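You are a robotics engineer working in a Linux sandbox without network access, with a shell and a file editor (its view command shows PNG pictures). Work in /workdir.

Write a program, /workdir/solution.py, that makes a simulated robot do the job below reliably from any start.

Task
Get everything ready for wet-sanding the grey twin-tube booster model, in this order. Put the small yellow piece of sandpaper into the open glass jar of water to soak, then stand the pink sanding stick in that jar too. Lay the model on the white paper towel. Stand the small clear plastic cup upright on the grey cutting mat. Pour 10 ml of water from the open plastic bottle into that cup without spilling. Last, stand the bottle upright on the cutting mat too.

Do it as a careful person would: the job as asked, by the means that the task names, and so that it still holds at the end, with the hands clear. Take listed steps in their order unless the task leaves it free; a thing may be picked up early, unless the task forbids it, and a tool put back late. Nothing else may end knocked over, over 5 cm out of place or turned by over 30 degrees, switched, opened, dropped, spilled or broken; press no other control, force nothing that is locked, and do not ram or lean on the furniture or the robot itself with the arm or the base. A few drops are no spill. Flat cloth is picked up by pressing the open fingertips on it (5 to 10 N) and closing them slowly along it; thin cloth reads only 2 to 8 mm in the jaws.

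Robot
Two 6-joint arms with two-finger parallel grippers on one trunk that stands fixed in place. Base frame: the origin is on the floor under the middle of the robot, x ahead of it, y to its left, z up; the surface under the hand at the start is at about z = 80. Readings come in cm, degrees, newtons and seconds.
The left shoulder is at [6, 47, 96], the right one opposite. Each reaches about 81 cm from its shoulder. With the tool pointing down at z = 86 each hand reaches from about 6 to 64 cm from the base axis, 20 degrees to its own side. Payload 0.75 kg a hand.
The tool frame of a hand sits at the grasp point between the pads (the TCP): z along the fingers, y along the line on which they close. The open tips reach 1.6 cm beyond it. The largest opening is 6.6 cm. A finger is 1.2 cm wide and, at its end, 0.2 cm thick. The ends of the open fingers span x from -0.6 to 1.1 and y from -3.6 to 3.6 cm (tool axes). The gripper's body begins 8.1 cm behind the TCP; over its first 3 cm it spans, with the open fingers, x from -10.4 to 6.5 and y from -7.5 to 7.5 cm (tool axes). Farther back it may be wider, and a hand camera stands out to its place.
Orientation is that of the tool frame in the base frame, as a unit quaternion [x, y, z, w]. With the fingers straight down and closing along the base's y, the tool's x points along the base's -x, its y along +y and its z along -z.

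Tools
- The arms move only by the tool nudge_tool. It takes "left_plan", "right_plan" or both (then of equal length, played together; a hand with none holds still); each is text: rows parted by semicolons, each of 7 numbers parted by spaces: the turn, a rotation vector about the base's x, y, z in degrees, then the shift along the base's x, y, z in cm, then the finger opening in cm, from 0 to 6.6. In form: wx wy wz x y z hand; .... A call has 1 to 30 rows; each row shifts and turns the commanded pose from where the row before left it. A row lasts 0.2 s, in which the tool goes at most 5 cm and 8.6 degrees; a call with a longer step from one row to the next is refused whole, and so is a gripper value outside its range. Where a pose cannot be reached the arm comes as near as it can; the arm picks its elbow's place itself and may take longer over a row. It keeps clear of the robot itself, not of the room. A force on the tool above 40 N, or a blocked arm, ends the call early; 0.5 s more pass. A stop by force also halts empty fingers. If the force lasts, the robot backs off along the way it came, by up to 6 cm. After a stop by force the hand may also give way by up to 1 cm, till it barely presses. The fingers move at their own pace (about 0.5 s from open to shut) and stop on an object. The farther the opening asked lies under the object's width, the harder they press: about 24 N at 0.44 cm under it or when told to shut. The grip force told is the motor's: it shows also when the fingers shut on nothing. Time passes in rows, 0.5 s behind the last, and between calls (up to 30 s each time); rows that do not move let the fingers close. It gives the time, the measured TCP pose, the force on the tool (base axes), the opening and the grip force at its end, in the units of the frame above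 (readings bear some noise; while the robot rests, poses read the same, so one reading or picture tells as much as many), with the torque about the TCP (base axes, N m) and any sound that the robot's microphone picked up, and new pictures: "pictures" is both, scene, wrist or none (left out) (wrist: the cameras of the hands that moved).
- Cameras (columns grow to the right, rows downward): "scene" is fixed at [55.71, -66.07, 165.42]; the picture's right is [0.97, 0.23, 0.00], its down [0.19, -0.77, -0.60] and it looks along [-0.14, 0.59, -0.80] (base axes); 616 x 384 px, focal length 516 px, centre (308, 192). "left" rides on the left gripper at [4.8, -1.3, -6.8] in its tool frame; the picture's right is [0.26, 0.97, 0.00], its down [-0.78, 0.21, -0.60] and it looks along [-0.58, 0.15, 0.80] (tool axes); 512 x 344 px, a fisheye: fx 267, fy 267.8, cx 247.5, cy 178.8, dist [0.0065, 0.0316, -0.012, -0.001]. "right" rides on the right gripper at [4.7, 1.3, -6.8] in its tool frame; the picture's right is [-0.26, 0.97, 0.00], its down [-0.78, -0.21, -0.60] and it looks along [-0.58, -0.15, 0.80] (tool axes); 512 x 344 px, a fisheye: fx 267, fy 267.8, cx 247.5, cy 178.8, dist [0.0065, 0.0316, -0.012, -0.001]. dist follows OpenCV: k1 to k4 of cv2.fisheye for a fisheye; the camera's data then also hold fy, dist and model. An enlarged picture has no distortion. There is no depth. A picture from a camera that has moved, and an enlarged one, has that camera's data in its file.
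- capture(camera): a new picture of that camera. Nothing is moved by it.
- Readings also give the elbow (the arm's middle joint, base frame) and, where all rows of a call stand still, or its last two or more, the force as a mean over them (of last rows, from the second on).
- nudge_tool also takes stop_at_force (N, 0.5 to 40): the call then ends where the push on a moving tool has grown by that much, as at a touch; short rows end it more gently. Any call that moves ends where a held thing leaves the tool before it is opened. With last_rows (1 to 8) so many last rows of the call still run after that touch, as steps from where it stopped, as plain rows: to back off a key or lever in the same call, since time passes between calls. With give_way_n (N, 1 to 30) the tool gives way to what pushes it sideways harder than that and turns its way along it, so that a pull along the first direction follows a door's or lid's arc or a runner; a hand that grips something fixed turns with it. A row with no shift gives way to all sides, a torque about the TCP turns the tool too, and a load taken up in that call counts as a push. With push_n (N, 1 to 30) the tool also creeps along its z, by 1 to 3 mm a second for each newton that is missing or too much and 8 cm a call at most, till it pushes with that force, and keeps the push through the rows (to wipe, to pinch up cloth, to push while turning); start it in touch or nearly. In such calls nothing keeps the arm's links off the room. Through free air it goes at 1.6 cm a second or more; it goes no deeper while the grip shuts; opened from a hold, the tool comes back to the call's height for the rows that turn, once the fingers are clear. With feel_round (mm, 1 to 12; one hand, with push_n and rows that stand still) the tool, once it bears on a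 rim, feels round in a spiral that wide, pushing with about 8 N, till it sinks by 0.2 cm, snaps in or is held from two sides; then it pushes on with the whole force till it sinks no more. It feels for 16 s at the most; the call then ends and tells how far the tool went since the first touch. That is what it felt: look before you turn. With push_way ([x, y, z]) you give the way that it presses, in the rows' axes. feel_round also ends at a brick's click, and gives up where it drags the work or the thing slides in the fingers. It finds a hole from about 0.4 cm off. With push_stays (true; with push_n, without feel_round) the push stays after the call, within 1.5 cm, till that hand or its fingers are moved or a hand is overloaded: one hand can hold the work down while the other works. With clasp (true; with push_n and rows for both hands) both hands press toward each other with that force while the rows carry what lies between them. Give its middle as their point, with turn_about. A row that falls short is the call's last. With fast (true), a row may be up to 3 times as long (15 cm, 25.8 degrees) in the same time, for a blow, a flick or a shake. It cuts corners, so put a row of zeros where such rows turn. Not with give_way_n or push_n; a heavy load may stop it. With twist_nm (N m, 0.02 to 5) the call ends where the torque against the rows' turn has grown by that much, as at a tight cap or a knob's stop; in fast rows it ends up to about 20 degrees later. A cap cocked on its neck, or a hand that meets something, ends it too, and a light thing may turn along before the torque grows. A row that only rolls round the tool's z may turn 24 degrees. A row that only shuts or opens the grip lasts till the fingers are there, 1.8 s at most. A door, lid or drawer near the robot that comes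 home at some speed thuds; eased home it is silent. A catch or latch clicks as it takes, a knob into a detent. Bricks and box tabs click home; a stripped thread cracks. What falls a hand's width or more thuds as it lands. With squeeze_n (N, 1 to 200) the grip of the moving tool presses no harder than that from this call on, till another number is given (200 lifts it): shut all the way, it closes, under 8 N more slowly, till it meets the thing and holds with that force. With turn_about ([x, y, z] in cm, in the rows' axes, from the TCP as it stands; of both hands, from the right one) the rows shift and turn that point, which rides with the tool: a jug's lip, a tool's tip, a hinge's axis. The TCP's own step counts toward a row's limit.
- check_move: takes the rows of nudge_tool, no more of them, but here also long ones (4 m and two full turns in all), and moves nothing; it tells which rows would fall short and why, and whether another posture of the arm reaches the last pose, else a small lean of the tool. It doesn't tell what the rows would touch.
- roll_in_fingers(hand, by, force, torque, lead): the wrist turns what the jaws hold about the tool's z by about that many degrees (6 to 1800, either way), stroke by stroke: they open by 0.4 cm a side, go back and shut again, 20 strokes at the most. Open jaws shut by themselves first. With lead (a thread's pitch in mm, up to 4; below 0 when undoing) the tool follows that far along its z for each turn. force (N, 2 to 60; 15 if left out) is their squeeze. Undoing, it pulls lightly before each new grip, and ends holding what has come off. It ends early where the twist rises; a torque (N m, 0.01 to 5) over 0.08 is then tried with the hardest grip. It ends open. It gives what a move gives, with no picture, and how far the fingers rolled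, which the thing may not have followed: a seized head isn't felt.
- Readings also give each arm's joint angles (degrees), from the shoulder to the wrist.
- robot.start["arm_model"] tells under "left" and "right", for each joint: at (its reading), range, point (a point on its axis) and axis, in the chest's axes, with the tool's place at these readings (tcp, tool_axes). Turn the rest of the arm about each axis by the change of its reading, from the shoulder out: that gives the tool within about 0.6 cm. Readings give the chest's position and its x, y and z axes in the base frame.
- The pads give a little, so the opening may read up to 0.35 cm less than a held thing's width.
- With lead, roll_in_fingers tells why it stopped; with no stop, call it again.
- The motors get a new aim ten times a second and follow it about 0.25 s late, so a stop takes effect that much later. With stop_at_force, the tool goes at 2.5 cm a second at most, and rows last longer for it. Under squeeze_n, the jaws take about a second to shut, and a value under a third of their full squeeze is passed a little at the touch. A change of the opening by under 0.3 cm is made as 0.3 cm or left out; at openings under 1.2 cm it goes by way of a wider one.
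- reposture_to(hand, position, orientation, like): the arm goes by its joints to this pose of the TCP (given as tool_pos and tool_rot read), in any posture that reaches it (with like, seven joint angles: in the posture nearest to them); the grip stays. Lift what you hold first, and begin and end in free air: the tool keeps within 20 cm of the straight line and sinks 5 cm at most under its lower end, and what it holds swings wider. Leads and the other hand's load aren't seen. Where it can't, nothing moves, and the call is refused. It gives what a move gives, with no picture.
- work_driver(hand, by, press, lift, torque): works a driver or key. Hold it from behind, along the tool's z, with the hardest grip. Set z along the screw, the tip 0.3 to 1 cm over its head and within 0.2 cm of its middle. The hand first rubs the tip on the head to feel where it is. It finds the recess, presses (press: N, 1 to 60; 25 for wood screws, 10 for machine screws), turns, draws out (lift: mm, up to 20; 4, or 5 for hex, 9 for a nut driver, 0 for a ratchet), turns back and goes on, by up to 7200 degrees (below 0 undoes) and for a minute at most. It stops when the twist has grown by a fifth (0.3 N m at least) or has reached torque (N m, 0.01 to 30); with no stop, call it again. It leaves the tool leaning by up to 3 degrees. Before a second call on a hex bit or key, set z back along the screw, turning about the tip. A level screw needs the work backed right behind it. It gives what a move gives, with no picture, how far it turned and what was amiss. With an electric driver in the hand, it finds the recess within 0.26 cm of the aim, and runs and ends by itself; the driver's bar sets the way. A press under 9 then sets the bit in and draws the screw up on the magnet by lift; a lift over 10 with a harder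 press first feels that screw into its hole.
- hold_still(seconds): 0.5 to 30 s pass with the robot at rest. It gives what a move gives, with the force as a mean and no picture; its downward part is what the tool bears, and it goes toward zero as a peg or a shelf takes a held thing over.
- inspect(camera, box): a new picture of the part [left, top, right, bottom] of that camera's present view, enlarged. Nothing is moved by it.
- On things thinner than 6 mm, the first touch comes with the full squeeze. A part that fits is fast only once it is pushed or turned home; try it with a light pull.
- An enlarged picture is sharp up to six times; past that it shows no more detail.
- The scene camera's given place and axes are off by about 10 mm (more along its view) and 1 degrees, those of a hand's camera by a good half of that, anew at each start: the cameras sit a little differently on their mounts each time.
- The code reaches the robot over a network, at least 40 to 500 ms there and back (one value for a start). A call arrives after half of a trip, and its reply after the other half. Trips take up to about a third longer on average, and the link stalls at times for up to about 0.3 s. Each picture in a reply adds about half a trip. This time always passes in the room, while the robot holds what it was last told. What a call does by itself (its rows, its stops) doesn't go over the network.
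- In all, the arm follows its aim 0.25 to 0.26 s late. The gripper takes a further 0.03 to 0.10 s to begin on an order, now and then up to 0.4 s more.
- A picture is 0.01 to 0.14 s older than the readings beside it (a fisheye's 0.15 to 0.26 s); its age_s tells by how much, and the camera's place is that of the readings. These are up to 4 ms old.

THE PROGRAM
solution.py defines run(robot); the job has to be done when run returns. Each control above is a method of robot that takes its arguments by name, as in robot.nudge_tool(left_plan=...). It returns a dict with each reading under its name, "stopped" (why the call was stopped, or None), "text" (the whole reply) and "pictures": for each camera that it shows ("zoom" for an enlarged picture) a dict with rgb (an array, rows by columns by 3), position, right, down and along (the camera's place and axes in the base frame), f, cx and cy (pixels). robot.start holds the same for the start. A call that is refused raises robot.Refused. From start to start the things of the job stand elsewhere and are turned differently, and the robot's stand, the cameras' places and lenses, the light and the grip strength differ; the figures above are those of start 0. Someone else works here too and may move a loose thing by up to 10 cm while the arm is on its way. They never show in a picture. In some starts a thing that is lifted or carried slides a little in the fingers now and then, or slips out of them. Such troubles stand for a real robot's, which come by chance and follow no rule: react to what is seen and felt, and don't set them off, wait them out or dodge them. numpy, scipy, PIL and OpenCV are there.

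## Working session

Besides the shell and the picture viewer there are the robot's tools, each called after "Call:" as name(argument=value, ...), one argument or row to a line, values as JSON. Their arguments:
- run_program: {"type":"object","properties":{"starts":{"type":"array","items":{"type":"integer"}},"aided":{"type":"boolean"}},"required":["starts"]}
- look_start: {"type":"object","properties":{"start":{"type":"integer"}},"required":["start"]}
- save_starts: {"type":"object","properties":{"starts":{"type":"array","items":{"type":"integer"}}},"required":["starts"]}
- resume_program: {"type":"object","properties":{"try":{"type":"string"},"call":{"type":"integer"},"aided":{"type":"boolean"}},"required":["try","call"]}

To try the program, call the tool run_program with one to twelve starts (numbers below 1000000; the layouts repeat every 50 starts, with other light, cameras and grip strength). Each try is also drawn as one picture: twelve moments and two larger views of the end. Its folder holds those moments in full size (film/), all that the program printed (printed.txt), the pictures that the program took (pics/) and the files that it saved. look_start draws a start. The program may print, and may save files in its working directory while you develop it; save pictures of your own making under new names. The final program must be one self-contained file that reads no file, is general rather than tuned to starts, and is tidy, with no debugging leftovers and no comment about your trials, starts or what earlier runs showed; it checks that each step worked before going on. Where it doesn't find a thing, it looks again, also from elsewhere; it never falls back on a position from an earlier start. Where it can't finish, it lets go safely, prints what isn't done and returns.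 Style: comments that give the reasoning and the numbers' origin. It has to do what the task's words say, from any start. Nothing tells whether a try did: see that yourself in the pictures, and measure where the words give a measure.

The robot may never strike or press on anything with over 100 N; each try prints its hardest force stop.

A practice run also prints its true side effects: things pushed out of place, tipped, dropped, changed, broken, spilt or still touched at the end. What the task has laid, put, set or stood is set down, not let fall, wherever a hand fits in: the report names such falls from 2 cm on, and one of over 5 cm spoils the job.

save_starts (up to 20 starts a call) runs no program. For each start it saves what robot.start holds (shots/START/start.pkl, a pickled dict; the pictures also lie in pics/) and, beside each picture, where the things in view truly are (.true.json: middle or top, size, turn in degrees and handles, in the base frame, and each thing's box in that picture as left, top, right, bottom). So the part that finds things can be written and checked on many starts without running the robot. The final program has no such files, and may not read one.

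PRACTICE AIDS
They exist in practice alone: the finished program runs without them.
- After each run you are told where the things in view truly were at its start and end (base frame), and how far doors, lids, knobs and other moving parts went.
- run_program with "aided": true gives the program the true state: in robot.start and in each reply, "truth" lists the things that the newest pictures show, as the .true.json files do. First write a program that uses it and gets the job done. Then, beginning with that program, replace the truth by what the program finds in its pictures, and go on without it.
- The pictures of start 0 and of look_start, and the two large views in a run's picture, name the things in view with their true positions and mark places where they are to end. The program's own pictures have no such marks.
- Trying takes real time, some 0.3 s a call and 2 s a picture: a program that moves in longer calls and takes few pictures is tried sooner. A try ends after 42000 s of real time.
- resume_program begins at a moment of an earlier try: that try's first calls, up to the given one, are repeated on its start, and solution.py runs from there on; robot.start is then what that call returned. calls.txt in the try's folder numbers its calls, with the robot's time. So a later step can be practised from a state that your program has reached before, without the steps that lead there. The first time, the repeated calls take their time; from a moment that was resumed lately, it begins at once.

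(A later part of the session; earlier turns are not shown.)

Call:
run_program(
  starts=[0,3,7,9,12,13,14,15,16,18],
  aided=true,
)

```text
start 0: the program ran to its end; ended at 565 s after 300 calls; force stops 0; side effects: none; picture: runs/022_start0/film.png
truly, at the start (base frame, cm): curled sandpaper middle [33.5, -16.5, 80.2], its own corners [[33.5, -13.6, 80.0], [30.8, -17.6, 80.0], [33.6, -19.4, 80.0], [36.2, -15.4, 80.0]], 100% lying open; rinse jar middle [34.8, -9.7, 83.7], turned -178.0 degrees; fine sanding stick middle [31.9, 6.3, 80.4], turned -98.0 degrees; twin booster model middle [60.3, -10.3, 81.8], turned -126.0 degrees; paper towel middle [41.0, -37.0, 80.0], its own corners [[32.4, -23.5, 80.3], [34.1, -51.4, 80.1], [49.6, -50.5, 80.0], [47.9, -22.6, 80.3]], 100% lying open; water cup middle [45.5, 7.7, 81.9], turned 168.0 degrees; cutting mat top [67.5, -9.0, 80.2], turned -90.0 degrees; water bottle middle [43.5, -3.9, 88.1], turned 44.0 degrees; unpainted model wing middle [55.0, 22.5, 80.2], turned -95.0 degrees; stirring stick middle [51.5, 32.0, 80.1], turned -87.0 degrees; black clamp handle middle [62.5, 15.5, 80.7], turned to -0.0 degrees (shut 0.0, open 40.0); cutting mat middle [67.2, -14.9, 80.1], turned -90.0 degrees; spring clamp middle [63.7, 16.7, 80.6], turned -52.0 degrees
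truly, at the end (base frame, cm): rinse jar middle [34.7, -9.8, 83.7], turned -179.0 degrees; fine sanding stick middle [33.1, -9.1, 87.5], turned -21.0 degrees; twin booster model middle [41.1, -35.9, 81.7], turned -82.0 degrees; paper towel middle [41.1, -37.1, 80.0], its own corners [[32.3, -23.7, 80.4], [34.4, -51.6, 80.1], [49.9, -50.4, 80.0], [47.7, -22.6, 80.3]], 100% lying open; water cup middle [55.5, 3.0, 82.1], turned -149.0 degrees; cutting mat top [67.5, -9.0, 80.2], turned -90.0 degrees; water bottle middle [54.1, -5.1, 88.3], turned 77.0 degrees
truly, parts that move: black clamp handle turns from 0 (shut) to 40 (open) degrees: -0 at the start, -0 to -0 on the way, -0 at the end; shaker switch turns from -13 (shut) to 13 (open) degrees: -13 at the start, -13 to -13 on the way, -13 at the end
calibrated on 5 + 6 pictures, to 0.25 px
done: sandpaper into the jar
done: sanding stick into the jar
done: model onto the towel
done: cup onto the mat
poured 12.3 ml
done: 10 ml into the cup, bottle onto the mat

start 3: the program ran to its end; ended at 480 s after 274 calls; force stops 0; side effects: none; picture: runs/022_start3/film.png
truly, at the start (base frame, cm): curled sandpaper middle [33.5, -16.5, 80.2], its own corners [[33.5, -13.6, 80.0], [30.8, -17.6, 80.0], [33.6, -19.4, 80.0], [36.2, -15.4, 80.0]], 100% lying open; rinse jar middle [41.7, -13.8, 83.7], turned -61.0 degrees; fine sanding stick middle [29.0, 6.8, 80.4], turned -133.0 degrees; twin booster model middle [60.3, -10.4, 81.8], turned -126.0 degrees; paper towel middle [41.0, -37.0, 80.0], its own corners [[32.4, -23.6, 80.3], [34.1, -51.4, 80.1], [49.6, -50.5, 80.0], [47.9, -22.6, 80.3]], 100% lying open; water cup middle [45.5, -2.8, 81.9], turned 175.0 degrees; cutting mat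 top [67.5, -9.0, 80.2], turned -90.0 degrees; water bottle middle [38.4, 22.2, 88.1], turned 86.0 degrees; unpainted model wing middle [55.0, 22.5, 80.2], turned -95.0 degrees; cutting mat middle [67.2, -14.9, 80.1], turned -90.0 degrees; display base middle [58.0, -47.5, 81.0], turned -90.0 degrees; black clamp handle middle [62.5, 15.5, 80.7], turned to -0.0 degrees (shut 0.0, open 40.0); stirring stick middle [51.5, 32.0, 80.1], turned -87.0 degrees; spring clamp middle [63.7, 16.7, 80.6], turned -52.0 degrees
truly, at the end (base frame, cm): curled sandpaper middle [41.9, -13.7, 80.9], its own corners [[42.7, -11.1, 80.7], [39.5, -14.5, 80.5], [40.8, -16.0, 80.6], [44.5, -13.2, 80.7]], 78% lying open; rinse jar middle [41.9, -13.7, 83.7], turned -61.0 degrees; fine sanding stick middle [42.9, -14.9, 87.2], turned -52.0 degrees; twin booster model middle [41.2, -36.6, 81.7], turned -86.0 degrees; paper towel middle [41.0, -37.0, 80.0], its own corners [[32.5, -23.6, 80.4], [34.1, -51.4, 80.1], [49.5, -50.6, 80.0], [47.9, -22.6, 80.3]], 100% lying open; water cup middle [55.4, 2.8, 82.1], turned -152.0 degrees; cutting mat top [67.5, -9.0, 80.2], turned -90.0 degrees; water bottle middle [55.5, -5.3, 88.3], turned 29.0 degrees
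truly, parts that move: black clamp handle turns from 0 (shut) to 40 (open) degrees: -0 at the start, -0 to -0 on the way, -0 at the end; shaker jar holder turns from -50 (shut) to 50 (open) degrees: 0 at the start, 0 to 0 on the way, 0 at the end; booth fan switch turns from -13 (shut) to 13 (open) degrees: -13 at the start, -13 to -13 on the way, -13 at the end; booth light switch turns from -13 (shut) to 13 (open) degrees: -13 at the start, -13 to -13 on the way, -13 at the end; shaker switch turns from -13 (shut) to 13 (open) degrees: -13 at the start, -13 to -13 on the way, -13 at the end
calibrated on 6 + 6 pictures, to 0.28 px
done: sandpaper into the jar
done: sanding stick into the jar
done: model onto the towel
done: cup onto the mat
poured 10.9 ml
done: 10 ml into the cup, bottle onto the mat

start 7: the program ran to its end; ended at 583 s after 308 calls; force stops 0; side effects: none; picture: runs/022_start7/film.png
truly, at the start (base frame, cm): curled sandpaper middle [33.5, -21.5, 80.2], its own corners [[33.5, -18.6, 80.0], [30.8, -22.6, 80.0], [33.6, -24.4, 80.0], [36.2, -20.4, 80.0]], 100% lying open; rinse jar middle [35.3, -14.4, 83.7], turned -7.0 degrees; fine sanding stick middle [24.5, 1.5, 80.4], turned -127.0 degrees; twin booster model middle [60.3, -15.4, 81.8], turned -126.0 degrees; paper towel middle [41.0, -42.0, 80.0], its own corners [[32.4, -28.6, 80.3], [34.1, -56.4, 80.1], [49.6, -55.5, 80.0], [47.9, -27.6, 80.3]], 100% lying open; water cup middle [33.7, 5.4, 81.9], turned -24.0 degrees; cutting mat top [67.5, -14.0, 80.2], turned -90.0 degrees; water bottle middle [42.5, 3.9, 88.1], turned -51.0 degrees; unpainted model wing middle [55.0, 17.5, 80.2], turned -95.0 degrees; stirring stick middle [51.5, 27.0, 80.1],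 turned -87.0 degrees
truly, at the end (base frame, cm): curled sandpaper middle [36.1, -15.7, 85.7], its own corners [[37.9, -15.1, 84.4], [34.2, -16.7, 85.2], [34.4, -16.4, 85.9], [37.9, -15.5, 87.5]], 38% lying open; rinse jar middle [35.4, -14.4, 83.7], turned -7.0 degrees; fine sanding stick middle [36.7, -14.8, 87.4], turned 145.0 degrees; twin booster model middle [41.1, -42.2, 81.7], turned -86.0 degrees; paper towel middle [41.0, -42.0, 80.0], its own corners [[32.4, -28.6, 80.4], [34.1, -56.4, 80.1], [49.6, -55.5, 80.0], [47.9, -27.6, 80.3]], 100% lying open; water cup middle [55.6, -7.0, 82.1], turned -51.0 degrees; cutting mat top [67.5, -14.0, 80.2], turned -90.0 degrees; water bottle middle [57.5, -14.7, 88.3], turned -89.0 degrees; paint shaker plug middle [35.0, 60.3, 88.0], turned 0.0 degrees
truly, parts that move: black clamp handle turns from 0 (shut) to 40 (open) degrees: -0 at the start, -0 to -0 on the way, -0 at the end; shaker jar holder turns from -50 (shut) to 50 (open) degrees: 0 at the start, 0 to 0 on the way, 0 at the end; shaker switch turns from -13 (shut) to 13 (open) degrees: -13 at the start, -13 to -13 on the way, -13 at the end; booth fan switch turns from -13 (shut) to 13 (open) degrees: -13 at the start, -13 to -13 on the way, -13 at the end
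calibrated on 5 + 6 pictures, to 0.27 px
done: sandpaper into the jar
done: sanding stick into the jar
done: model onto the towel
done: cup onto the mat
poured 9.7 ml
done: 10 ml into the cup, bottle onto the mat

start 9: the program ran to its end; ended at 417 s after 285 calls; force stops 0; side effects: none; picture: runs/022_start9/film.png
truly, at the start (base frame, cm): curled sandpaper middle [33.5, -16.5, 80.2], its own corners [[33.5, -13.6, 80.0], [30.8, -17.6, 80.0], [33.6, -19.4, 80.0], [36.2, -15.4, 80.0]], 100% lying open; rinse jar middle [44.9, -18.0, 83.7], turned 4.0 degrees; fine sanding stick middle [32.2, 3.4, 80.4], turned 91.0 degrees; twin booster model middle [60.3, -10.4, 81.8], turned -126.0 degrees; paper towel middle [41.0, -37.0, 80.0], its own corners [[32.4, -23.6, 80.3], [34.1, -51.4, 80.1], [49.6, -50.5, 80.0], [47.9, -22.6, 80.3]], 100% lying open; water cup middle [45.2, -1.8, 81.9], turned -48.0 degrees; cutting mat top [67.5, -9.0, 80.2], turned -90.0 degrees; water bottle middle [45.1, 18.1, 88.1], turned 29.0 degrees; cutting mat middle [67.2, -14.9, 80.1], turned -90.0 degrees; unpainted model wing middle [55.0, 22.5, 80.2], turned -95.0 degrees; display base middle [58.0, -47.5, 81.0], turned -90.0 degrees; stirring stick middle [51.5, 32.0, 80.1], turned -87.0 degrees
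truly, at the end (base frame, cm): curled sandpaper middle [44.4, -18.0, 80.7], its own corners [[45.0, -15.3, 80.4], [42.1, -18.9, 80.4], [43.4, -20.3, 80.5], [47.0, -17.6, 80.4]], 81% lying open; rinse jar middle [44.5, -17.9, 83.7], turned 4.0 degrees; fine sanding stick middle [45.3, -19.4, 87.3], turned 118.0 degrees; twin booster model middle [40.9, -36.9, 81.7], turned -86.0 degrees; paper towel middle [41.0, -37.0, 80.0], its own corners [[32.4, -23.6, 80.3], [34.2, -51.5, 80.1], [49.7, -50.5, 80.0], [47.8, -22.6, 80.3]], 100% lying open; water cup middle [54.0, 2.9, 82.1], turned -45.0 degrees; cutting mat top [67.5, -9.0, 80.2], turned -90.0 degrees; water bottle middle [55.2, -5.2, 88.3], turned -5.0 degrees
truly, parts that move: black clamp handle turns from 0 (shut) to 40 (open) degrees: -0 at the start, -0 to -0 on the way, -0 at the end; shaker switch turns from -13 (shut) to 13 (open) degrees: -13 at the start, -13 to -13 on the way, -13 at the end; booth fan switch turns from -13 (shut) to 13 (open) degrees: -13 at the start, -13 to -13 on the way, -13 at the end
calibrated on 5 + 6 pictures, to 0.25 px
done: sandpaper into the jar
done: sanding stick into the jar
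done: model onto the towel
done: cup onto the mat
poured 12.9 ml
done: 10 ml into the cup, bottle onto the mat

start 12: the program ran to its end; ended at 534 s after 324 calls; force stops 0; side effects: none; picture: runs/022_start12/film.png
truly, at the start (base frame, cm): curled sandpaper middle [33.5, -16.5, 80.2], its own corners [[33.5, -13.6, 80.0], [30.8, -17.6, 80.0], [33.6, -19.4, 80.0], [36.2, -15.4, 80.0]], 100% lying open; rinse jar middle [27.5, -9.3, 83.7], turned 48.0 degrees; fine sanding stick middle [31.2, 2.8, 80.4], turned 164.0 degrees; twin booster model middle [60.3, -10.4, 81.8], turned -126.0 degrees; paper towel middle [41.0, -37.0, 80.0], its own corners [[32.4, -23.6, 80.3], [34.1, -51.4, 80.1], [49.6, -50.5, 80.0], [47.9, -22.6, 80.3]], 100% lying open; water cup middle [42.4, -8.1, 81.9], turned -43.0 degrees; cutting mat top [67.5, -9.0, 80.2], turned -90.0 degrees; water bottle middle [45.0, 14.1, 88.1], turned 89.0 degrees; unpainted model wing middle [55.0, 22.5, 80.2], turned -95.0 degrees; stirring stick middle [51.5, 32.0, 80.1], turned -87.0 degrees
truly, at the end (base frame, cm): curled sandpaper middle [27.4, -9.4, 80.8], its own corners [[27.7, -6.7, 80.4], [25.3, -10.7, 80.4], [26.9, -11.8, 80.8], [30.0, -8.7, 80.4]], 79% lying open; rinse jar middle [27.5, -9.3, 83.7], turned 48.0 degrees; fine sanding stick middle [26.6, -7.9, 87.3], turned 122.0 degrees; twin booster model middle [41.2, -36.5, 81.7], turned -84.0 degrees; paper towel middle [41.1, -37.0, 80.0], its own corners [[32.5, -23.6, 80.4], [34.4, -51.5, 80.1], [49.9, -50.4, 80.0], [47.9, -22.5, 80.3]], 100% lying open; water cup middle [54.3, -8.4, 82.1], turned -5.0 degrees; cutting mat top [67.5, -9.0, 80.2], turned -90.0 degrees; water bottle middle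 [60.3, -13.3, 88.3], turned 50.0 degrees
truly, parts that move: black clamp handle turns from 0 (shut) to 40 (open) degrees: -0 at the start, -0 to -0 on the way, -0 at the end; shaker switch turns from -13 (shut) to 13 (open) degrees: -13 at the start, -13 to -13 on the way, -13 at the end
calibrated on 6 + 6 pictures, to 0.28 px
done: sandpaper into the jar
done: sanding stick into the jar
done: model onto the towel
done: cup onto the mat
poured 9.6 ml
done: 10 ml into the cup, bottle onto the mat

start 13: the program did not end by itself; ended at 407 s after 280 calls; force stops 0; side effects: water bottle tipped; water bottle is still touched; picture: runs/022_start13/film.png
truly, at the start (base frame, cm): curled sandpaper middle [38.5, -21.5, 80.2], its own corners [[38.5, -18.6, 80.0], [35.8, -22.6, 80.0], [38.6, -24.4, 80.0], [41.2, -20.4, 80.0]], 100% lying open; rinse jar middle [40.1, -10.5, 83.7], turned -76.0 degrees; fine sanding stick middle [30.4, -1.6, 80.4], turned -120.0 degrees; twin booster model middle [65.3, -15.4, 81.8], turned -126.0 degrees; paper towel middle [46.0, -42.0, 80.0], its own corners [[37.4, -28.6, 80.3], [39.1, -56.4, 80.1], [54.6, -55.5, 80.0], [52.9, -27.6, 80.3]], 100% lying open; water cup middle [41.3, -0.4, 81.9], turned -2.0 degrees; cutting mat top [72.5, -14.0, 80.2], turned -90.0 degrees; water bottle middle [48.0, 15.2, 88.1], turned -130.0 degrees; display base middle [63.0, -52.5, 81.0], turned -90.0 degrees; unpainted model wing middle [60.0, 17.5, 80.2], turned -95.0 degrees; stirring stick middle [56.5, 27.0, 80.1], turned -87.0 degrees; cutting mat middle [72.2, -19.9, 80.1], turned -90.0 degrees
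truly, at the end (base frame, cm): curled sandpaper middle [40.1, -10.8, 80.8], its own corners [[40.8, -8.1, 80.5], [37.6, -11.7, 80.5], [39.1, -13.1, 80.7], [42.8, -10.5, 80.4]], 84% lying open; rinse jar middle [40.1, -10.7, 83.7], turned -76.0 degrees; fine sanding stick middle [41.2, -11.9, 87.3], turned -48.0 degrees; twin booster model middle [46.4, -42.1, 81.7], turned -84.0 degrees; paper towel middle [46.0, -42.0, 80.0], its own corners [[37.4, -28.6, 80.3], [39.2, -56.5, 80.1], [54.6, -55.5, 80.0], [52.8, -27.6, 80.3]], 100% lying open; water cup middle [59.0, -6.8, 82.1], turned 4.0 degrees; cutting mat top [72.5, -14.0, 80.2], turned -90.0 degrees; water bottle middle [52.1, -0.9, 86.3], turned -154.0 degrees; black clamp handle middle [67.5, 10.5, 80.7], turned to -0.0 degrees (shut 0.0, open 40.0); unpainted model wing middle [60.0, 17.5, 80.2], turned -95.0 degrees; spring clamp middle [68.7, 11.7, 80.6], turned -52.0 degrees; stirring stick middle [56.5, 27.0, 80.1], turned -87.0 degrees; cutting mat middle [72.2, -19.9, 80.1], turned -90.0 degrees; bottle cap middle [79.1, 10.2, 80.5], turned -90.0 degrees; primer jar lid middle [82.8, -1.4, 85.3], turned -73.0 degrees; primer jar middle [82.8, -1.4, 83.0], turned -73.0 degrees
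truly, parts that move: shaker switch turns from -13 (shut) to 13 (open) degrees: -13 at the start, -13 to -13 on the way, -13 at the end; black clamp handle turns from 0 (shut) to 40 (open) degrees: -0 at the start, -0 to -0 on the way, -0 at the end; shaker jar holder turns from -50 (shut) to 50 (open) degrees: 0 at the start, 0 to 0 on the way, 0 at the end; booth fan switch turns from -13 (shut) to 13 (open) degrees: -13 at the start, -13 to -13 on the way, -13 at the end
File "/workdir/dev/core.py", line 1631, in cup_view
    views = self.bench.close_ups(self.cup.middle, 4.5, [self.watcher])
  File "/workdir/dev/core.py", line 1030, in close_ups
    reply = self.robot.inspect(camera="scene" if camera is SCENE else camera.side,
                               box=[int(v) for v in (*low, *high)])
  File "/workdir/dev/harness.py", line 17, in call
    if time.time()-s.t0>LIMIT: print('OUT OF REAL TIME',file=s.log,flush=True); raise KeyboardInterrupt
                                                                                ^^^^^^^^^^^^^^^^^^^^^^^
KeyboardInterrupt

During handling of the above exception, another exception occurred:

Traceback (most recent call last):
  File "solution.py", line 4, in run
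    core.run(harness.spy(robot))
    ~~~~~~~~^^^^^^^^^^^^^^^^^^^^
  File "/workdir/dev/core.py", line 2017, in run
    job.work(left)
    ~~~~~~~~^^^^^^
  File "/workdir/dev/core.py", line 2000, in work
    self.attempt(*step)
    ~~~~~~~~~~~~^^^^^^^
  File "/workdir/dev/harness.py", line 54, in attempt
    save(job,robot); robot.note('step',name=kind.name,mat=job.bench.mat.p); Job._attempt(job,kind,*a)
                                                                            ~~~~~~~~~~~~^^^^^^^^^^^^^
  File "/workdir/dev/core.py", line 1980, in attempt
    step()
    ~~~~^^
  File "/workdir/dev/core.py", line 1952, in pour_and_stand_bottle
    self.pour(arm)
    ~~~~~~~~~^^^^^
  File "/workdir/dev/core.py", line 1970, in pour
    pour.run(DOSE - self.poured)
    ~~~~~~~~^^^^^^^^^^^^^^^^^^^^
  File "/workdir/dev/core.py", line 1724, in run
    self.tilt_to(0, 0.8)
    ~~~~~~~~~~~~^^^^^^^^
  File "/workdir/dev/core.py", line 1614, in tilt_to
    self.arm.follow(path, pace)
    ~~~~~~~~~~~~~~~^^^^^^^^^^^^
  File "/workdir/dev/core.py", line 569, in follow
    reply = self.send(np.array(aims), **options)
  File "/workdir/dev/core.py", line 529, in send
    reply = self.robot.nudge_tool(**{self.side + "_plan": "; ".join(chunk)}, **options)
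  File "/workdir/dev/harness.py", line 17, in call
    if time.time()-s.t0>LIMIT: print('OUT OF REAL TIME',file=s.log,flush=True); raise KeyboardInterrupt
                                                                                ^^^^^^^^^^^^^^^^^^^^^^^
KeyboardInterrupt

start 14: the program ran to its end; ended at 522 s after 304 calls; force stops 0; side effects: none; picture: runs/022_start14/film.png
truly, at the start (base frame, cm): curled sandpaper middle [33.5, -16.5, 80.2], its own corners [[33.5, -13.6, 80.0], [30.8, -17.6, 80.0], [33.6, -19.4, 80.0], [36.2, -15.4, 80.0]], 100% lying open; rinse jar middle [38.0, -6.2, 83.7], turned 121.0 degrees; fine sanding stick middle [25.6, 7.7, 80.4], turned 140.0 degrees; twin booster model middle [60.3, -10.3, 81.8], turned -126.0 degrees; paper towel middle [41.0, -37.0, 80.0], its own corners [[32.4, -23.5, 80.3], [34.1, -51.4, 80.1], [49.6, -50.5, 80.0], [47.9, -22.6, 80.3]], 100% lying open; water cup middle [46.9, 7.5, 81.9], turned -63.0 degrees; cutting mat top [67.5, -9.0, 80.2], turned -90.0 degrees; water bottle middle [45.6, 15.8, 88.1], turned -88.0 degrees; unpainted model wing middle [55.0, 22.5, 80.2], turned -95.0 degrees; stirring stick middle [51.5, 32.0, 80.1], turned -87.0 degrees; black clamp handle middle [62.5, 15.5, 80.7], turned to -0.0 degrees (shut 0.0, open 40.0); cutting mat middle [67.2, -14.9, 80.1], turned -90.0 degrees
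truly, at the end (base frame, cm): curled sandpaper middle [38.3, -6.3, 81.2], its own corners [[38.9, -8.7, 80.4], [39.7, -4.3, 81.6], [38.5, -4.2, 80.9], [36.1, -7.3, 80.4]], 73% lying open; rinse jar middle [38.0, -6.3, 83.7], turned 121.0 degrees; fine sanding stick middle [39.3, -7.2, 87.3], turned 142.0 degrees; twin booster model middle [40.9, -36.7, 81.7], turned -86.0 degrees; paper towel middle [41.0, -37.0, 80.0], its own corners [[32.4, -23.6, 80.4], [34.1, -51.4, 80.1], [49.6, -50.5, 80.0], [47.9, -22.6, 80.3]], 100% lying open; water cup middle [55.6, -6.8, 82.1], turned -54.0 degrees; cutting mat top [67.5, -9.0, 80.2], turned -90.0 degrees; water bottle middle [55.6, 2.8, 88.3], turned -110.0 degrees
truly, parts that move: black clamp handle turns from 0 (shut) to 40 (open) degrees: -0 at the start, -0 to -0 on the way, -0 at the end; shaker jar holder turns from -50 (shut) to 50 (open) degrees: 0 at the start, 0 to 0 on the way, 0 at the end; shaker switch turns from -13 (shut) to 13 (open) degrees: -13 at the start, -13 to -13 on the way, -13 at the end
calibrated on 6 + 6 pictures, to 0.33 px
done: sandpaper into the jar
done: sanding stick into the jar
done: model onto the towel
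done: cup onto the mat
poured 11.5 ml
done: 10 ml into the cup, bottle onto the mat

start 15: the program ran to its end; ended at 511 s after 291 calls; force stops 0; side effects: something was spilt; picture: runs/022_start15/film.png
truly, at the start (base frame, cm): curled sandpaper middle [33.5, -16.5, 80.2], its own corners [[33.5, -13.6, 80.0], [30.8, -17.6, 80.0], [33.6, -19.4, 80.0], [36.2, -15.4, 80.0]], 100% lying open; rinse jar middle [41.2, -13.3, 83.7], turned 100.0 degrees; fine sanding stick middle [25.1, -16.3, 80.4], turned 59.0 degrees; twin booster model middle [60.3, -10.3, 81.8], turned -126.0 degrees; paper towel middle [41.0, -37.0, 80.0], its own corners [[32.4, -23.5, 80.3], [34.1, -51.4, 80.1], [49.6, -50.5, 80.0], [47.9, -22.6, 80.3]], 100% lying open; water cup middle [41.3, 1.2, 81.9], turned 68.0 degrees; cutting mat top [67.5, -9.0, 80.2], turned -90.0 degrees; water bottle middle [27.1, 5.9, 88.1], turned 81.0 degrees; unpainted model wing middle [55.0, 22.5, 80.2], turned -95.0 degrees; stirring stick middle [51.5, 32.0, 80.1], turned -87.0 degrees; black clamp handle middle [62.5, 15.5, 80.7], turned to -0.0 degrees (shut 0.0, open 40.0)
truly, at the end (base frame, cm): curled sandpaper middle [40.9, -13.4, 80.8], its own corners [[41.5, -10.7, 80.4], [38.6, -14.3, 80.4], [39.9, -15.7, 80.6], [43.5, -13.0, 80.5]], 79% lying open; rinse jar middle [41.0, -13.3, 83.7], turned 98.0 degrees; fine sanding stick middle [42.1, -14.7, 87.4], turned -51.0 degrees; twin booster model middle [41.0, -36.4, 81.7], turned -86.0 degrees; paper towel middle [41.0, -37.0, 80.0], its own corners [[32.5, -23.5, 80.4], [34.1, -51.4, 80.1], [49.6, -50.5, 80.0], [47.9, -22.6, 80.3]], 100% lying open; water cup middle [55.7, -6.7, 82.1], turned 42.0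 degrees; cutting mat top [67.5, -9.0, 80.2], turned -90.0 degrees; water bottle middle [58.9, -12.8, 88.3], turned 65.0 degrees
truly, parts that move: black clamp handle turns from 0 (shut) to 40 (open) degrees: -0 at the start, -0 to -0 on the way, -0 at the end; shaker switch turns from -13 (shut) to 13 (open) degrees: -13 at the start, -13 to -13 on the way, -13 at the end; booth fan switch turns from -13 (shut) to 13 (open) degrees: -13 at the start, -13 to -13 on the way, -13 at the end; booth light switch turns from -13 (shut) to 13 (open) degrees: -13 at the start, -13 to -13 on the way, -13 at the end
calibrated on 6 + 6 pictures, to 0.30 px
done: sandpaper into the jar
done: sanding stick into the jar
done: model onto the towel
done: cup onto the mat
poured 10.0 ml
done: 10 ml into the cup, bottle onto the mat

start 16: the program ran to its end; ended at 393 s after 275 calls; force stops 0; side effects: none; picture: runs/022_start16/film.png
truly, at the start (base frame, cm): curled sandpaper middle [33.5, -16.5, 80.2], its own corners [[33.5, -13.6, 80.0], [30.8, -17.6, 80.0], [33.6, -19.4, 80.0], [36.2, -15.4, 80.0]], 100% lying open; rinse jar middle [42.1, -7.0, 83.7], turned -31.0 degrees; fine sanding stick middle [25.0, -6.5, 80.4], turned 140.0 degrees; twin booster model middle [60.3, -10.3, 81.8], turned -126.0 degrees; paper towel middle [41.0, -37.0, 80.0], its own corners [[32.4, -23.5, 80.3], [34.1, -51.4, 80.1], [49.6, -50.5, 80.0], [47.9, -22.6, 80.3]], 100% lying open; water cup middle [46.9, 12.3, 81.9], turned 171.0 degrees; cutting mat top [67.5, -9.0, 80.2], turned -90.0 degrees; water bottle middle [38.9, 17.7, 88.1], turned 63.0 degrees; unpainted model wing middle [55.0, 22.5, 80.2], turned -95.0 degrees; stirring stick middle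 [51.5, 32.0, 80.1], turned -87.0 degrees
truly, at the end (base frame, cm): curled sandpaper middle [41.8, -7.0, 80.8], its own corners [[44.5, -6.4, 80.5], [39.9, -5.3, 80.6], [39.4, -7.0, 80.8], [43.4, -9.1, 80.4]], 79% lying open; rinse jar middle [41.9, -6.9, 83.7], turned -31.0 degrees; fine sanding stick middle [42.0, -5.3, 87.3], turned -93.0 degrees; twin booster model middle [40.9, -36.3, 81.7], turned -85.0 degrees; paper towel middle [41.1, -37.1, 80.0], its own corners [[32.4, -23.7, 80.4], [34.4, -51.6, 80.1], [49.9, -50.5, 80.0], [47.8, -22.6, 80.3]], 100% lying open; water cup middle [55.7, 2.8, 82.1], turned -140.0 degrees; cutting mat top [67.5, -9.0, 80.2], turned -90.0 degrees; water bottle middle [64.0, 2.8, 88.3], turned 135.0 degrees
truly, parts that move: black clamp handle turns from 0 (shut) to 40 (open) degrees: -0 at the start, -0 to -0 on the way, -0 at the end; shaker switch turns from -13 (shut) to 13 (open) degrees: -13 at the start, -13 to -13 on the way, -13 at the end
calibrated on 6 + 6 pictures, to 0.38 px
done: sandpaper into the jar
done: sanding stick into the jar
done: model onto the towel
done: cup onto the mat
poured 11.1 ml
done: 10 ml into the cup, bottle onto the mat

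start 18: the program ran to its end; ended at 729 s after 340 calls; force stops 0; side effects: none; picture: runs/022_start18/film.png
truly, at the start (base frame, cm): curled sandpaper middle [33.5, -16.5, 80.2], its own corners [[33.5, -13.6, 80.0], [30.8, -17.6, 80.0], [33.6, -19.4, 80.0], [36.2, -15.4, 80.0]], 100% lying open; rinse jar middle [45.5, -9.1, 83.7], turned 118.0 degrees; fine sanding stick middle [28.0, -7.5, 80.4], turned -163.0 degrees; twin booster model middle [60.3, -10.4, 81.8], turned -126.0 degrees; paper towel middle [41.0, -37.0, 80.0], its own corners [[32.4, -23.6, 80.3], [34.1, -51.4, 80.1], [49.6, -50.5, 80.0], [47.9, -22.6, 80.3]], 100% lying open; water cup middle [39.7, 1.9, 81.9], turned -34.0 degrees; cutting mat top [67.5, -9.0, 80.2], turned -90.0 degrees; water bottle middle [37.7, 15.7, 88.1], turned -9.0 degrees; unpainted model wing middle [55.0, 22.5, 80.2], turned -95.0 degrees; stirring stick middle [51.5, 32.0, 80.1], turned -87.0 degrees; cutting mat middle [67.2, -14.9, 80.1], turned -90.0 degrees
truly, at the end (base frame, cm): curled sandpaper middle [44.9, -8.9, 81.0], its own corners [[46.6, -10.9, 80.4], [45.2, -6.4, 80.4], [43.8, -7.0, 80.5], [43.5, -10.9, 81.4]], 82% lying open; rinse jar middle [45.3, -9.0, 83.7], turned 117.0 degrees; fine sanding stick middle [46.1, -10.6, 87.5], turned 115.0 degrees; twin booster model middle [40.7, -36.8, 81.7], turned -86.0 degrees; paper towel middle [41.0, -37.0, 80.0], its own corners [[32.4, -23.6, 80.4], [34.1, -51.4, 80.1], [49.6, -50.5, 80.0], [47.9, -22.6, 80.3]], 100% lying open; water cup middle [53.9, 2.9, 82.1], turned -82.0 degrees; cutting mat top [67.5, -9.0, 80.2], turned -90.0 degrees; water bottle middle [61.3, 3.1, 88.3], turned 46.0 degrees
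truly, parts that move: black clamp handle turns from 0 (shut) to 40 (open) degrees: -0 at the start, -0 to -0 on the way, -0 at the end; shaker switch turns from -13 (shut) to 13 (open) degrees: -13 at the start, -13 to -13 on the way, -13 at the end; booth fan switch turns from -13 (shut) to 13 (open) degrees: -13 at the start, -13 to -13 on the way, -13 at the end
calibrated on 6 + 6 pictures, to 0.30 px
done: sandpaper into the jar
done: sanding stick into the jar
trying again, as the right arm was stopped: stopped in row 5 (right hand): the held thing left the tool; the commanded pose is now the measured one
done: model onto the towel
done: cup onto the mat
poured 10.2 ml
done: 10 ml into the cup, bottle onto the mat
```

```bash
cd /workdir/runs; for s in 0 3 7 9 12 13 14 15 16 18; do echo "=== $s"; grep -E "# (neck|dip|level|ring)" 022_start$s/log.txt | sed -e 's/moved=[^ ]* *[^ ]* *[^ ]*\]\/[0-9.]*//' | grep -E "dip|neck" | cut -c1-110; tail -1 022_start$s/log.txt | cut -c1-60; done
```

```text
=== 0
    # neck  lack=34.24 clear=0.42 tilt=46.31
    # neck  lack=26.10 clear=0.46 tilt=54.19
    # neck  lack=7.98 clear=0.15 tilt=62.57
    # neck  lack=19.34 clear=0.47 tilt=70.38
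    # neck  lack=16.34 clear=0.43 tilt=74.28
    # neck  lack=7.40 clear=0.24 tilt=81.94
    # neck  lack=6.08 clear=0.23 tilt=84.15
    # dip peak=88.07 seconds=1.00 gain=0.54 poured=0.54
    # dip peak=88.62 seconds=2.40 gain=1.29 poured=1.84
    # dip peak=89.23 seconds=2.40 gain=0.57 poured=2.40
    # dip peak=89.77 seconds=2.40 gain=2.74 poured=5.14
    # dip peak=90.37 seconds=1.80 gain=7.12 poured=12.26
    # track name=bottle thing=[54.1  -4.94 80.2 ] stayed=[54
=== 3
    # neck  lack=34.68 clear=0.49 tilt=45.81
    # neck  lack=28.80 clear=0.40 tilt=54.15
    # neck  lack=21.83 clear=0.67 tilt=62.28
    # neck  lack=13.75 clear=0.76 tilt=70.46
    # neck  lack=9.22 clear=0.64 tilt=77.11
    # neck moved=[40.08 -6.09 84.8 ]/1 lack=7.22 clear=0.68 tilt=79.11
    # neck  lack=4.98 clear=0.63 tilt=81.37
    # dip peak=84.79 seconds=1.00 gain=0.54 poured=0.54
    # dip peak=85.33 seconds=2.40 gain=0.00 poured=0.54
    # dip peak=85.83 seconds=2.40 gain=0.37 poured=0.91
    # dip peak=86.36 seconds=2.40 gain=2.26 poured=3.17
    # dip peak=86.98 seconds=2.40 gain=7.73 poured=10.90
    # track name=bottle thing=[54.86 -5.7  80.2 ] stayed=[54
=== 7
    # neck  lack=2.18 clear=0.00 tilt=45.99
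    # neck moved=[43.81  1.78 84.7 ]/1 lack=27.97 clear=0.02 tilt=54.02
    # neck  lack=21.04 clear=0.56 tilt=62.63
    # neck  lack=13.15 clear=0.53 tilt=70.67
    # neck moved=[42.36  3.27 84.9 ]/1 lack=9.44 clear=0.43 tilt=76.83
    # neck  lack=7.20 clear=0.33 tilt=78.59
    # dip peak=82.32 seconds=1.00 gain=0.00 poured=0.00
    # neck  lack=6.78 clear=0.41 tilt=79.48
    # dip peak=83.82 seconds=1.00 gain=0.36 poured=0.36
    # neck  lack=5.42 clear=0.34 tilt=81.16
    # dip peak=84.52 seconds=1.00 gain=0.00 poured=0.36
    # neck  lack=5.40 clear=0.39 tilt=81.39
    # dip peak=86.02 seconds=1.00 gain=0.00 poured=0.36
    # neck  lack=3.81 clear=0.34 tilt=83.15
    # dip peak=86.72 seconds=1.00 gain=1.28 poured=1.63
    # dip peak=87.13 seconds=2.40 gain=3.87 poured=5.50
    # dip peak=87.62 seconds=1.60 gain=3.12 poured=8.62
    # dip peak=87.89 seconds=0.60 gain=1.08 poured=9.70
    # track name=bottle thing=[ 57.2  -15.23  80.2 ] stayed=
=== 9
    # neck  lack=34.28 clear=0.49 tilt=46.27
    # neck  lack=28.78 clear=0.37 tilt=54.16
    # neck  lack=23.48 clear=0.55 tilt=62.40
    # neck  lack=15.21 clear=0.73 tilt=70.50
    # neck  lack=8.12 clear=0.76 tilt=78.26
    # neck  lack=7.64 clear=0.70 tilt=80.65
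    # dip peak=84.07 seconds=1.00 gain=-0.36 poured=-0.36
    # neck  lack=7.62 clear=0.69 tilt=80.81
    # neck  lack=5.41 clear=0.70 tilt=82.70
    # dip peak=86.78 seconds=1.00 gain=-0.88 poured=-1.23
    # neck  lack=4.96 clear=0.70 tilt=83.43
    # dip peak=87.48 seconds=1.00 gain=2.87 poured=1.64
    # dip peak=87.73 seconds=2.00 gain=11.26 poured=12.91
    # track name=bottle thing=[55.05 -5.61 80.2 ] stayed=[55
=== 12
    # neck moved=[ 50.4  -21.27  84.78]/1 lack=31.28 clear=0.27 tilt=46.18
    # neck moved=[ 49.82 -22.16  84.99]/1 lack=24.21 clear=0.12 tilt=53.90
    # neck moved=[ 49.44 -23.24  84.99]/1 lack=7.80 clear=0.14 tilt=62.43
    # neck moved=[ 49.18 -23.8   84.85]/1 lack=21.53 clear=0.20 tilt=66.97
    # neck moved=[ 49.18 -23.8   84.85]/1 lack=20.20 clear=0.16 tilt=66.97
    # dip peak=72.00 seconds=1.00 gain=-0.53 poured=-0.53
    # neck moved=[ 49.12 -24.    84.82]/1 lack=20.39 clear=0.22 tilt=70.02
    # dip peak=73.50 seconds=1.00 gain=0.00 poured=-0.53
    # neck moved=[ 48.64 -24.01  84.75]/1 lack=20.24 clear=0.11 tilt=70.12
    # dip peak=75.00 seconds=1.00 gain=0.17 poured=-0.35
    # neck moved=[ 48.83 -24.08  84.86]/1 lack=18.26 clear=0.23 tilt=73.08
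    # dip peak=76.50 seconds=1.00 gain=0.00 poured=-0.35
    # neck moved=[ 49.   -24.11  84.87]/1 lack=17.83 clear=0.28 tilt=73.63
    # dip peak=78.00 seconds=1.00 gain=0.18 poured=-0.18
    # neck moved=[ 49.04 -24.25  84.76]/1 lack=16.85 clear=0.27 tilt=76.01
    # dip peak=79.50 seconds=1.00 gain=0.00 poured=-0.18
    # neck moved=[ 49.08 -24.18  84.83]/1 lack=16.34 clear=0.20 tilt=76.46
    # dip peak=81.00 seconds=1.00 gain=-0.18 poured=-0.35
    # neck moved=[ 49.03 -24.37  84.98]/1 lack=2.53 clear=0.18 tilt=78.82
    # dip peak=82.50 seconds=1.00 gain=0.00 poured=-0.35
    # neck moved=[ 49.03 -24.41  85.  ]/1 lack=15.22 clear=0.16 tilt=79.07
    # dip peak=84.00 seconds=1.00 gain=-0.17 poured=-0.53
    # neck moved=[ 48.78 -24.54  84.95]/1 lack=12.87 clear=0.17 tilt=81.79
    # dip peak=85.50 seconds=1.00 gain=0.17 poured=-0.35
    # neck moved=[ 49.04 -24.54  85.1 ]/1 lack=12.44 clear=0.17 tilt=82.42
    # dip peak=87.00 seconds=1.00 gain=0.18 poured=-0.18
    # neck moved=[ 48.92 -24.46  85.76]/1 lack=9.47 clear=0.16 tilt=84.81
    # dip peak=88.50 seconds=1.00 gain=0.00 poured=-0.18
    # neck moved=[ 48.9  -24.39  85.82]/1 lack=3.37 clear=0.15 tilt=85.49
    # dip peak=90.00 seconds=1.00 gain=7.26 poured=7.08
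    # dip peak=90.63 seconds=0.40 gain=2.54 poured=9.62
    # track name=bottle thing=[ 60.76 -13.41  80.2 ] stayed=
=== 13
    # neck  lack=2.39 clear=0.00 tilt=46.30
    # neck  lack=1.45 clear=0.00 tilt=54.52
    # neck  lack=22.33 clear=0.59 tilt=62.53
    # neck  lack=14.79 clear=0.67 tilt=70.61
    # neck  lack=8.34 clear=0.70 tilt=77.42
    # neck  lack=7.18 clear=0.56 tilt=80.29
    # dip peak=83.67 seconds=1.00 gain=-0.18 poured=-0.18
    # neck  lack=7.41 clear=0.52 tilt=80.15
    # neck  lack=5.39 clear=0.55 tilt=82.13
    # dip peak=85.97 seconds=1.00 gain=0.00 poured=-0.18
    # neck  lack=5.16 clear=0.43 tilt=82.61
    # dip peak=86.67 seconds=1.00 gain=0.00 poured=-0.18
    # neck  lack=5.17 clear=0.41 tilt=82.63
OUT OF REAL TIME
=== 14
    # neck  lack=30.54 clear=0.37 tilt=46.50
    # neck  lack=23.41 clear=0.30 tilt=54.06
    # neck  lack=22.87 clear=0.14 tilt=62.60
    # neck  lack=15.67 clear=0.46 tilt=69.69
    # neck  lack=14.69 clear=0.45 tilt=71.87
    # neck  lack=5.46 clear=0.11 tilt=78.35
    # neck  lack=5.46 clear=0.11 tilt=78.35
    # dip peak=83.86 seconds=1.00 gain=-0.18 poured=-0.18
    # neck  lack=11.81 clear=0.13 tilt=81.84
    # dip peak=85.36 seconds=1.00 gain=0.00 poured=-0.18
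    # neck  lack=9.50 clear=0.10 tilt=82.24
    # dip peak=86.86 seconds=1.00 gain=2.19 poured=2.01
    # dip peak=87.04 seconds=2.40 gain=2.11 poured=4.13
    # dip peak=87.69 seconds=2.00 gain=7.40 poured=11.53
    # track name=bottle thing=[55.62  2.52 80.2 ] stayed=[55
=== 15
    # neck moved=[ 61.66 -18.73  84.84]/1 lack=33.54 clear=0.54 tilt=46.18
    # neck moved=[ 62.72 -19.47  84.66]/1 lack=24.45 clear=0.36 tilt=54.26
    # neck moved=[ 63.15 -20.54  84.92]/1 lack=24.19 clear=0.14 tilt=62.31
    # neck moved=[ 63.43 -21.08  84.46]/1 lack=4.79 clear=0.32 tilt=70.21
    # neck moved=[ 63.64 -21.29  84.98]/1 lack=4.31 clear=0.34 tilt=73.46
    # dip peak=76.85 seconds=1.00 gain=0.00 poured=0.00
    # neck moved=[ 63.66 -21.2   85.01]/1 lack=4.09 clear=0.31 tilt=73.51
    # dip peak=78.35 seconds=1.00 gain=-0.18 poured=-0.18
    # neck moved=[ 63.86 -21.44  84.86]/1 lack=3.74 clear=0.28 tilt=76.11
    # dip peak=79.85 seconds=1.00 gain=-0.18 poured=-0.36
    # neck moved=[ 63.75 -21.49  84.63]/1 lack=2.74 clear=0.26 tilt=76.62
    # dip peak=81.35 seconds=1.00 gain=0.00 poured=-0.36
    # neck moved=[ 63.8  -21.56  84.96]/1 lack=2.51 clear=0.31 tilt=79.04
    # dip peak=82.85 seconds=1.00 gain=0.54 poured=0.18
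    # neck moved=[ 63.61 -21.46  84.68]/1 lack=2.26 clear=0.26 tilt=79.54
    # dip peak=84.35 seconds=1.00 gain=-0.18 poured=0.00
    # neck moved=[ 63.83 -21.6   85.25]/1 lack=2.90 clear=0.23 tilt=82.18
    # dip peak=85.85 seconds=1.00 gain=0.18 poured=0.18
    # neck moved=[ 63.76 -21.53  85.11]/1 lack=7.89 clear=0.22 tilt=82.58
    # dip peak=87.35 seconds=1.00 gain=3.59 poured=3.77
    # dip peak=87.65 seconds=1.20 gain=4.10 poured=7.87
    # dip peak=88.01 seconds=0.60 gain=1.30 poured=9.17
    # dip peak=88.12 seconds=0.40 gain=0.88 poured=10.05
    # track name=bottle thing=[ 58.63 -13.37  80.2 ] stayed=
=== 16
    # neck  lack=34.57 clear=0.49 tilt=46.02
    # neck  lack=28.13 clear=0.19 tilt=54.29
    # neck moved=[62.09 17.9  84.8 ]/1 lack=8.08 clear=0.32 tilt=62.29
    # neck moved=[62.25 18.61 84.6 ]/1 lack=17.37 clear=0.48 tilt=70.57
    # neck  lack=8.88 clear=0.46 tilt=74.86
    # neck  lack=9.82 clear=0.34 tilt=77.79
    # dip peak=81.61 seconds=1.00 gain=0.18 poured=0.18
    # neck  lack=11.07 clear=0.31 tilt=78.19
    # dip peak=83.11 seconds=1.00 gain=0.00 poured=0.18
    # neck  lack=6.08 clear=0.33 tilt=80.70
    # dip peak=84.61 seconds=1.00 gain=-0.18 poured=0.00
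    # neck  lack=4.74 clear=0.32 tilt=81.53
    # dip peak=86.11 seconds=1.00 gain=-0.53 poured=-0.53
    # neck  lack=3.12 clear=0.36 tilt=84.15
    # dip peak=87.61 seconds=1.00 gain=9.62 poured=9.09
    # dip peak=88.43 seconds=0.20 gain=1.99 poured=11.08
    # track name=bottle thing=[64.96  3.37 80.2 ] stayed=[64
=== 18
    # neck  lack=34.54 clear=0.41 tilt=46.32
    # neck  lack=26.17 clear=0.32 tilt=54.35
    # neck  lack=23.80 clear=0.37 tilt=62.53
    # neck  lack=10.06 clear=0.44 tilt=70.15
    # neck moved=[62.74 17.05 84.7 ]/1 lack=8.90 clear=0.42 tilt=74.23
    # dip peak=77.90 seconds=1.00 gain=-0.18 poured=-0.18
    # neck  lack=16.23 clear=0.44 tilt=74.52
    # neck  lack=11.13 clear=0.35 tilt=77.81
    # dip peak=81.32 seconds=1.00 gain=0.00 poured=-0.18
    # neck  lack=9.60 clear=0.35 tilt=78.38
    # neck  lack=5.60 clear=0.36 tilt=82.50
    # dip peak=85.98 seconds=1.00 gain=0.00 poured=-0.18
    # neck  lack=5.14 clear=0.38 tilt=82.81
    # dip peak=86.68 seconds=1.00 gain=0.18 poured=0.00
    # neck  lack=4.95 clear=0.38 tilt=82.93
    # dip peak=87.38 seconds=1.00 gain=2.21 poured=2.21
    # dip peak=87.57 seconds=2.40 gain=1.15 poured=3.36
    # dip peak=88.17 seconds=2.40 gain=5.12 poured=8.48
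    # dip peak=88.61 seconds=0.60 gain=1.75 poured=10.23
    # track name=bottle thing=[61.76  2.7  80.2 ] stayed=[61
```

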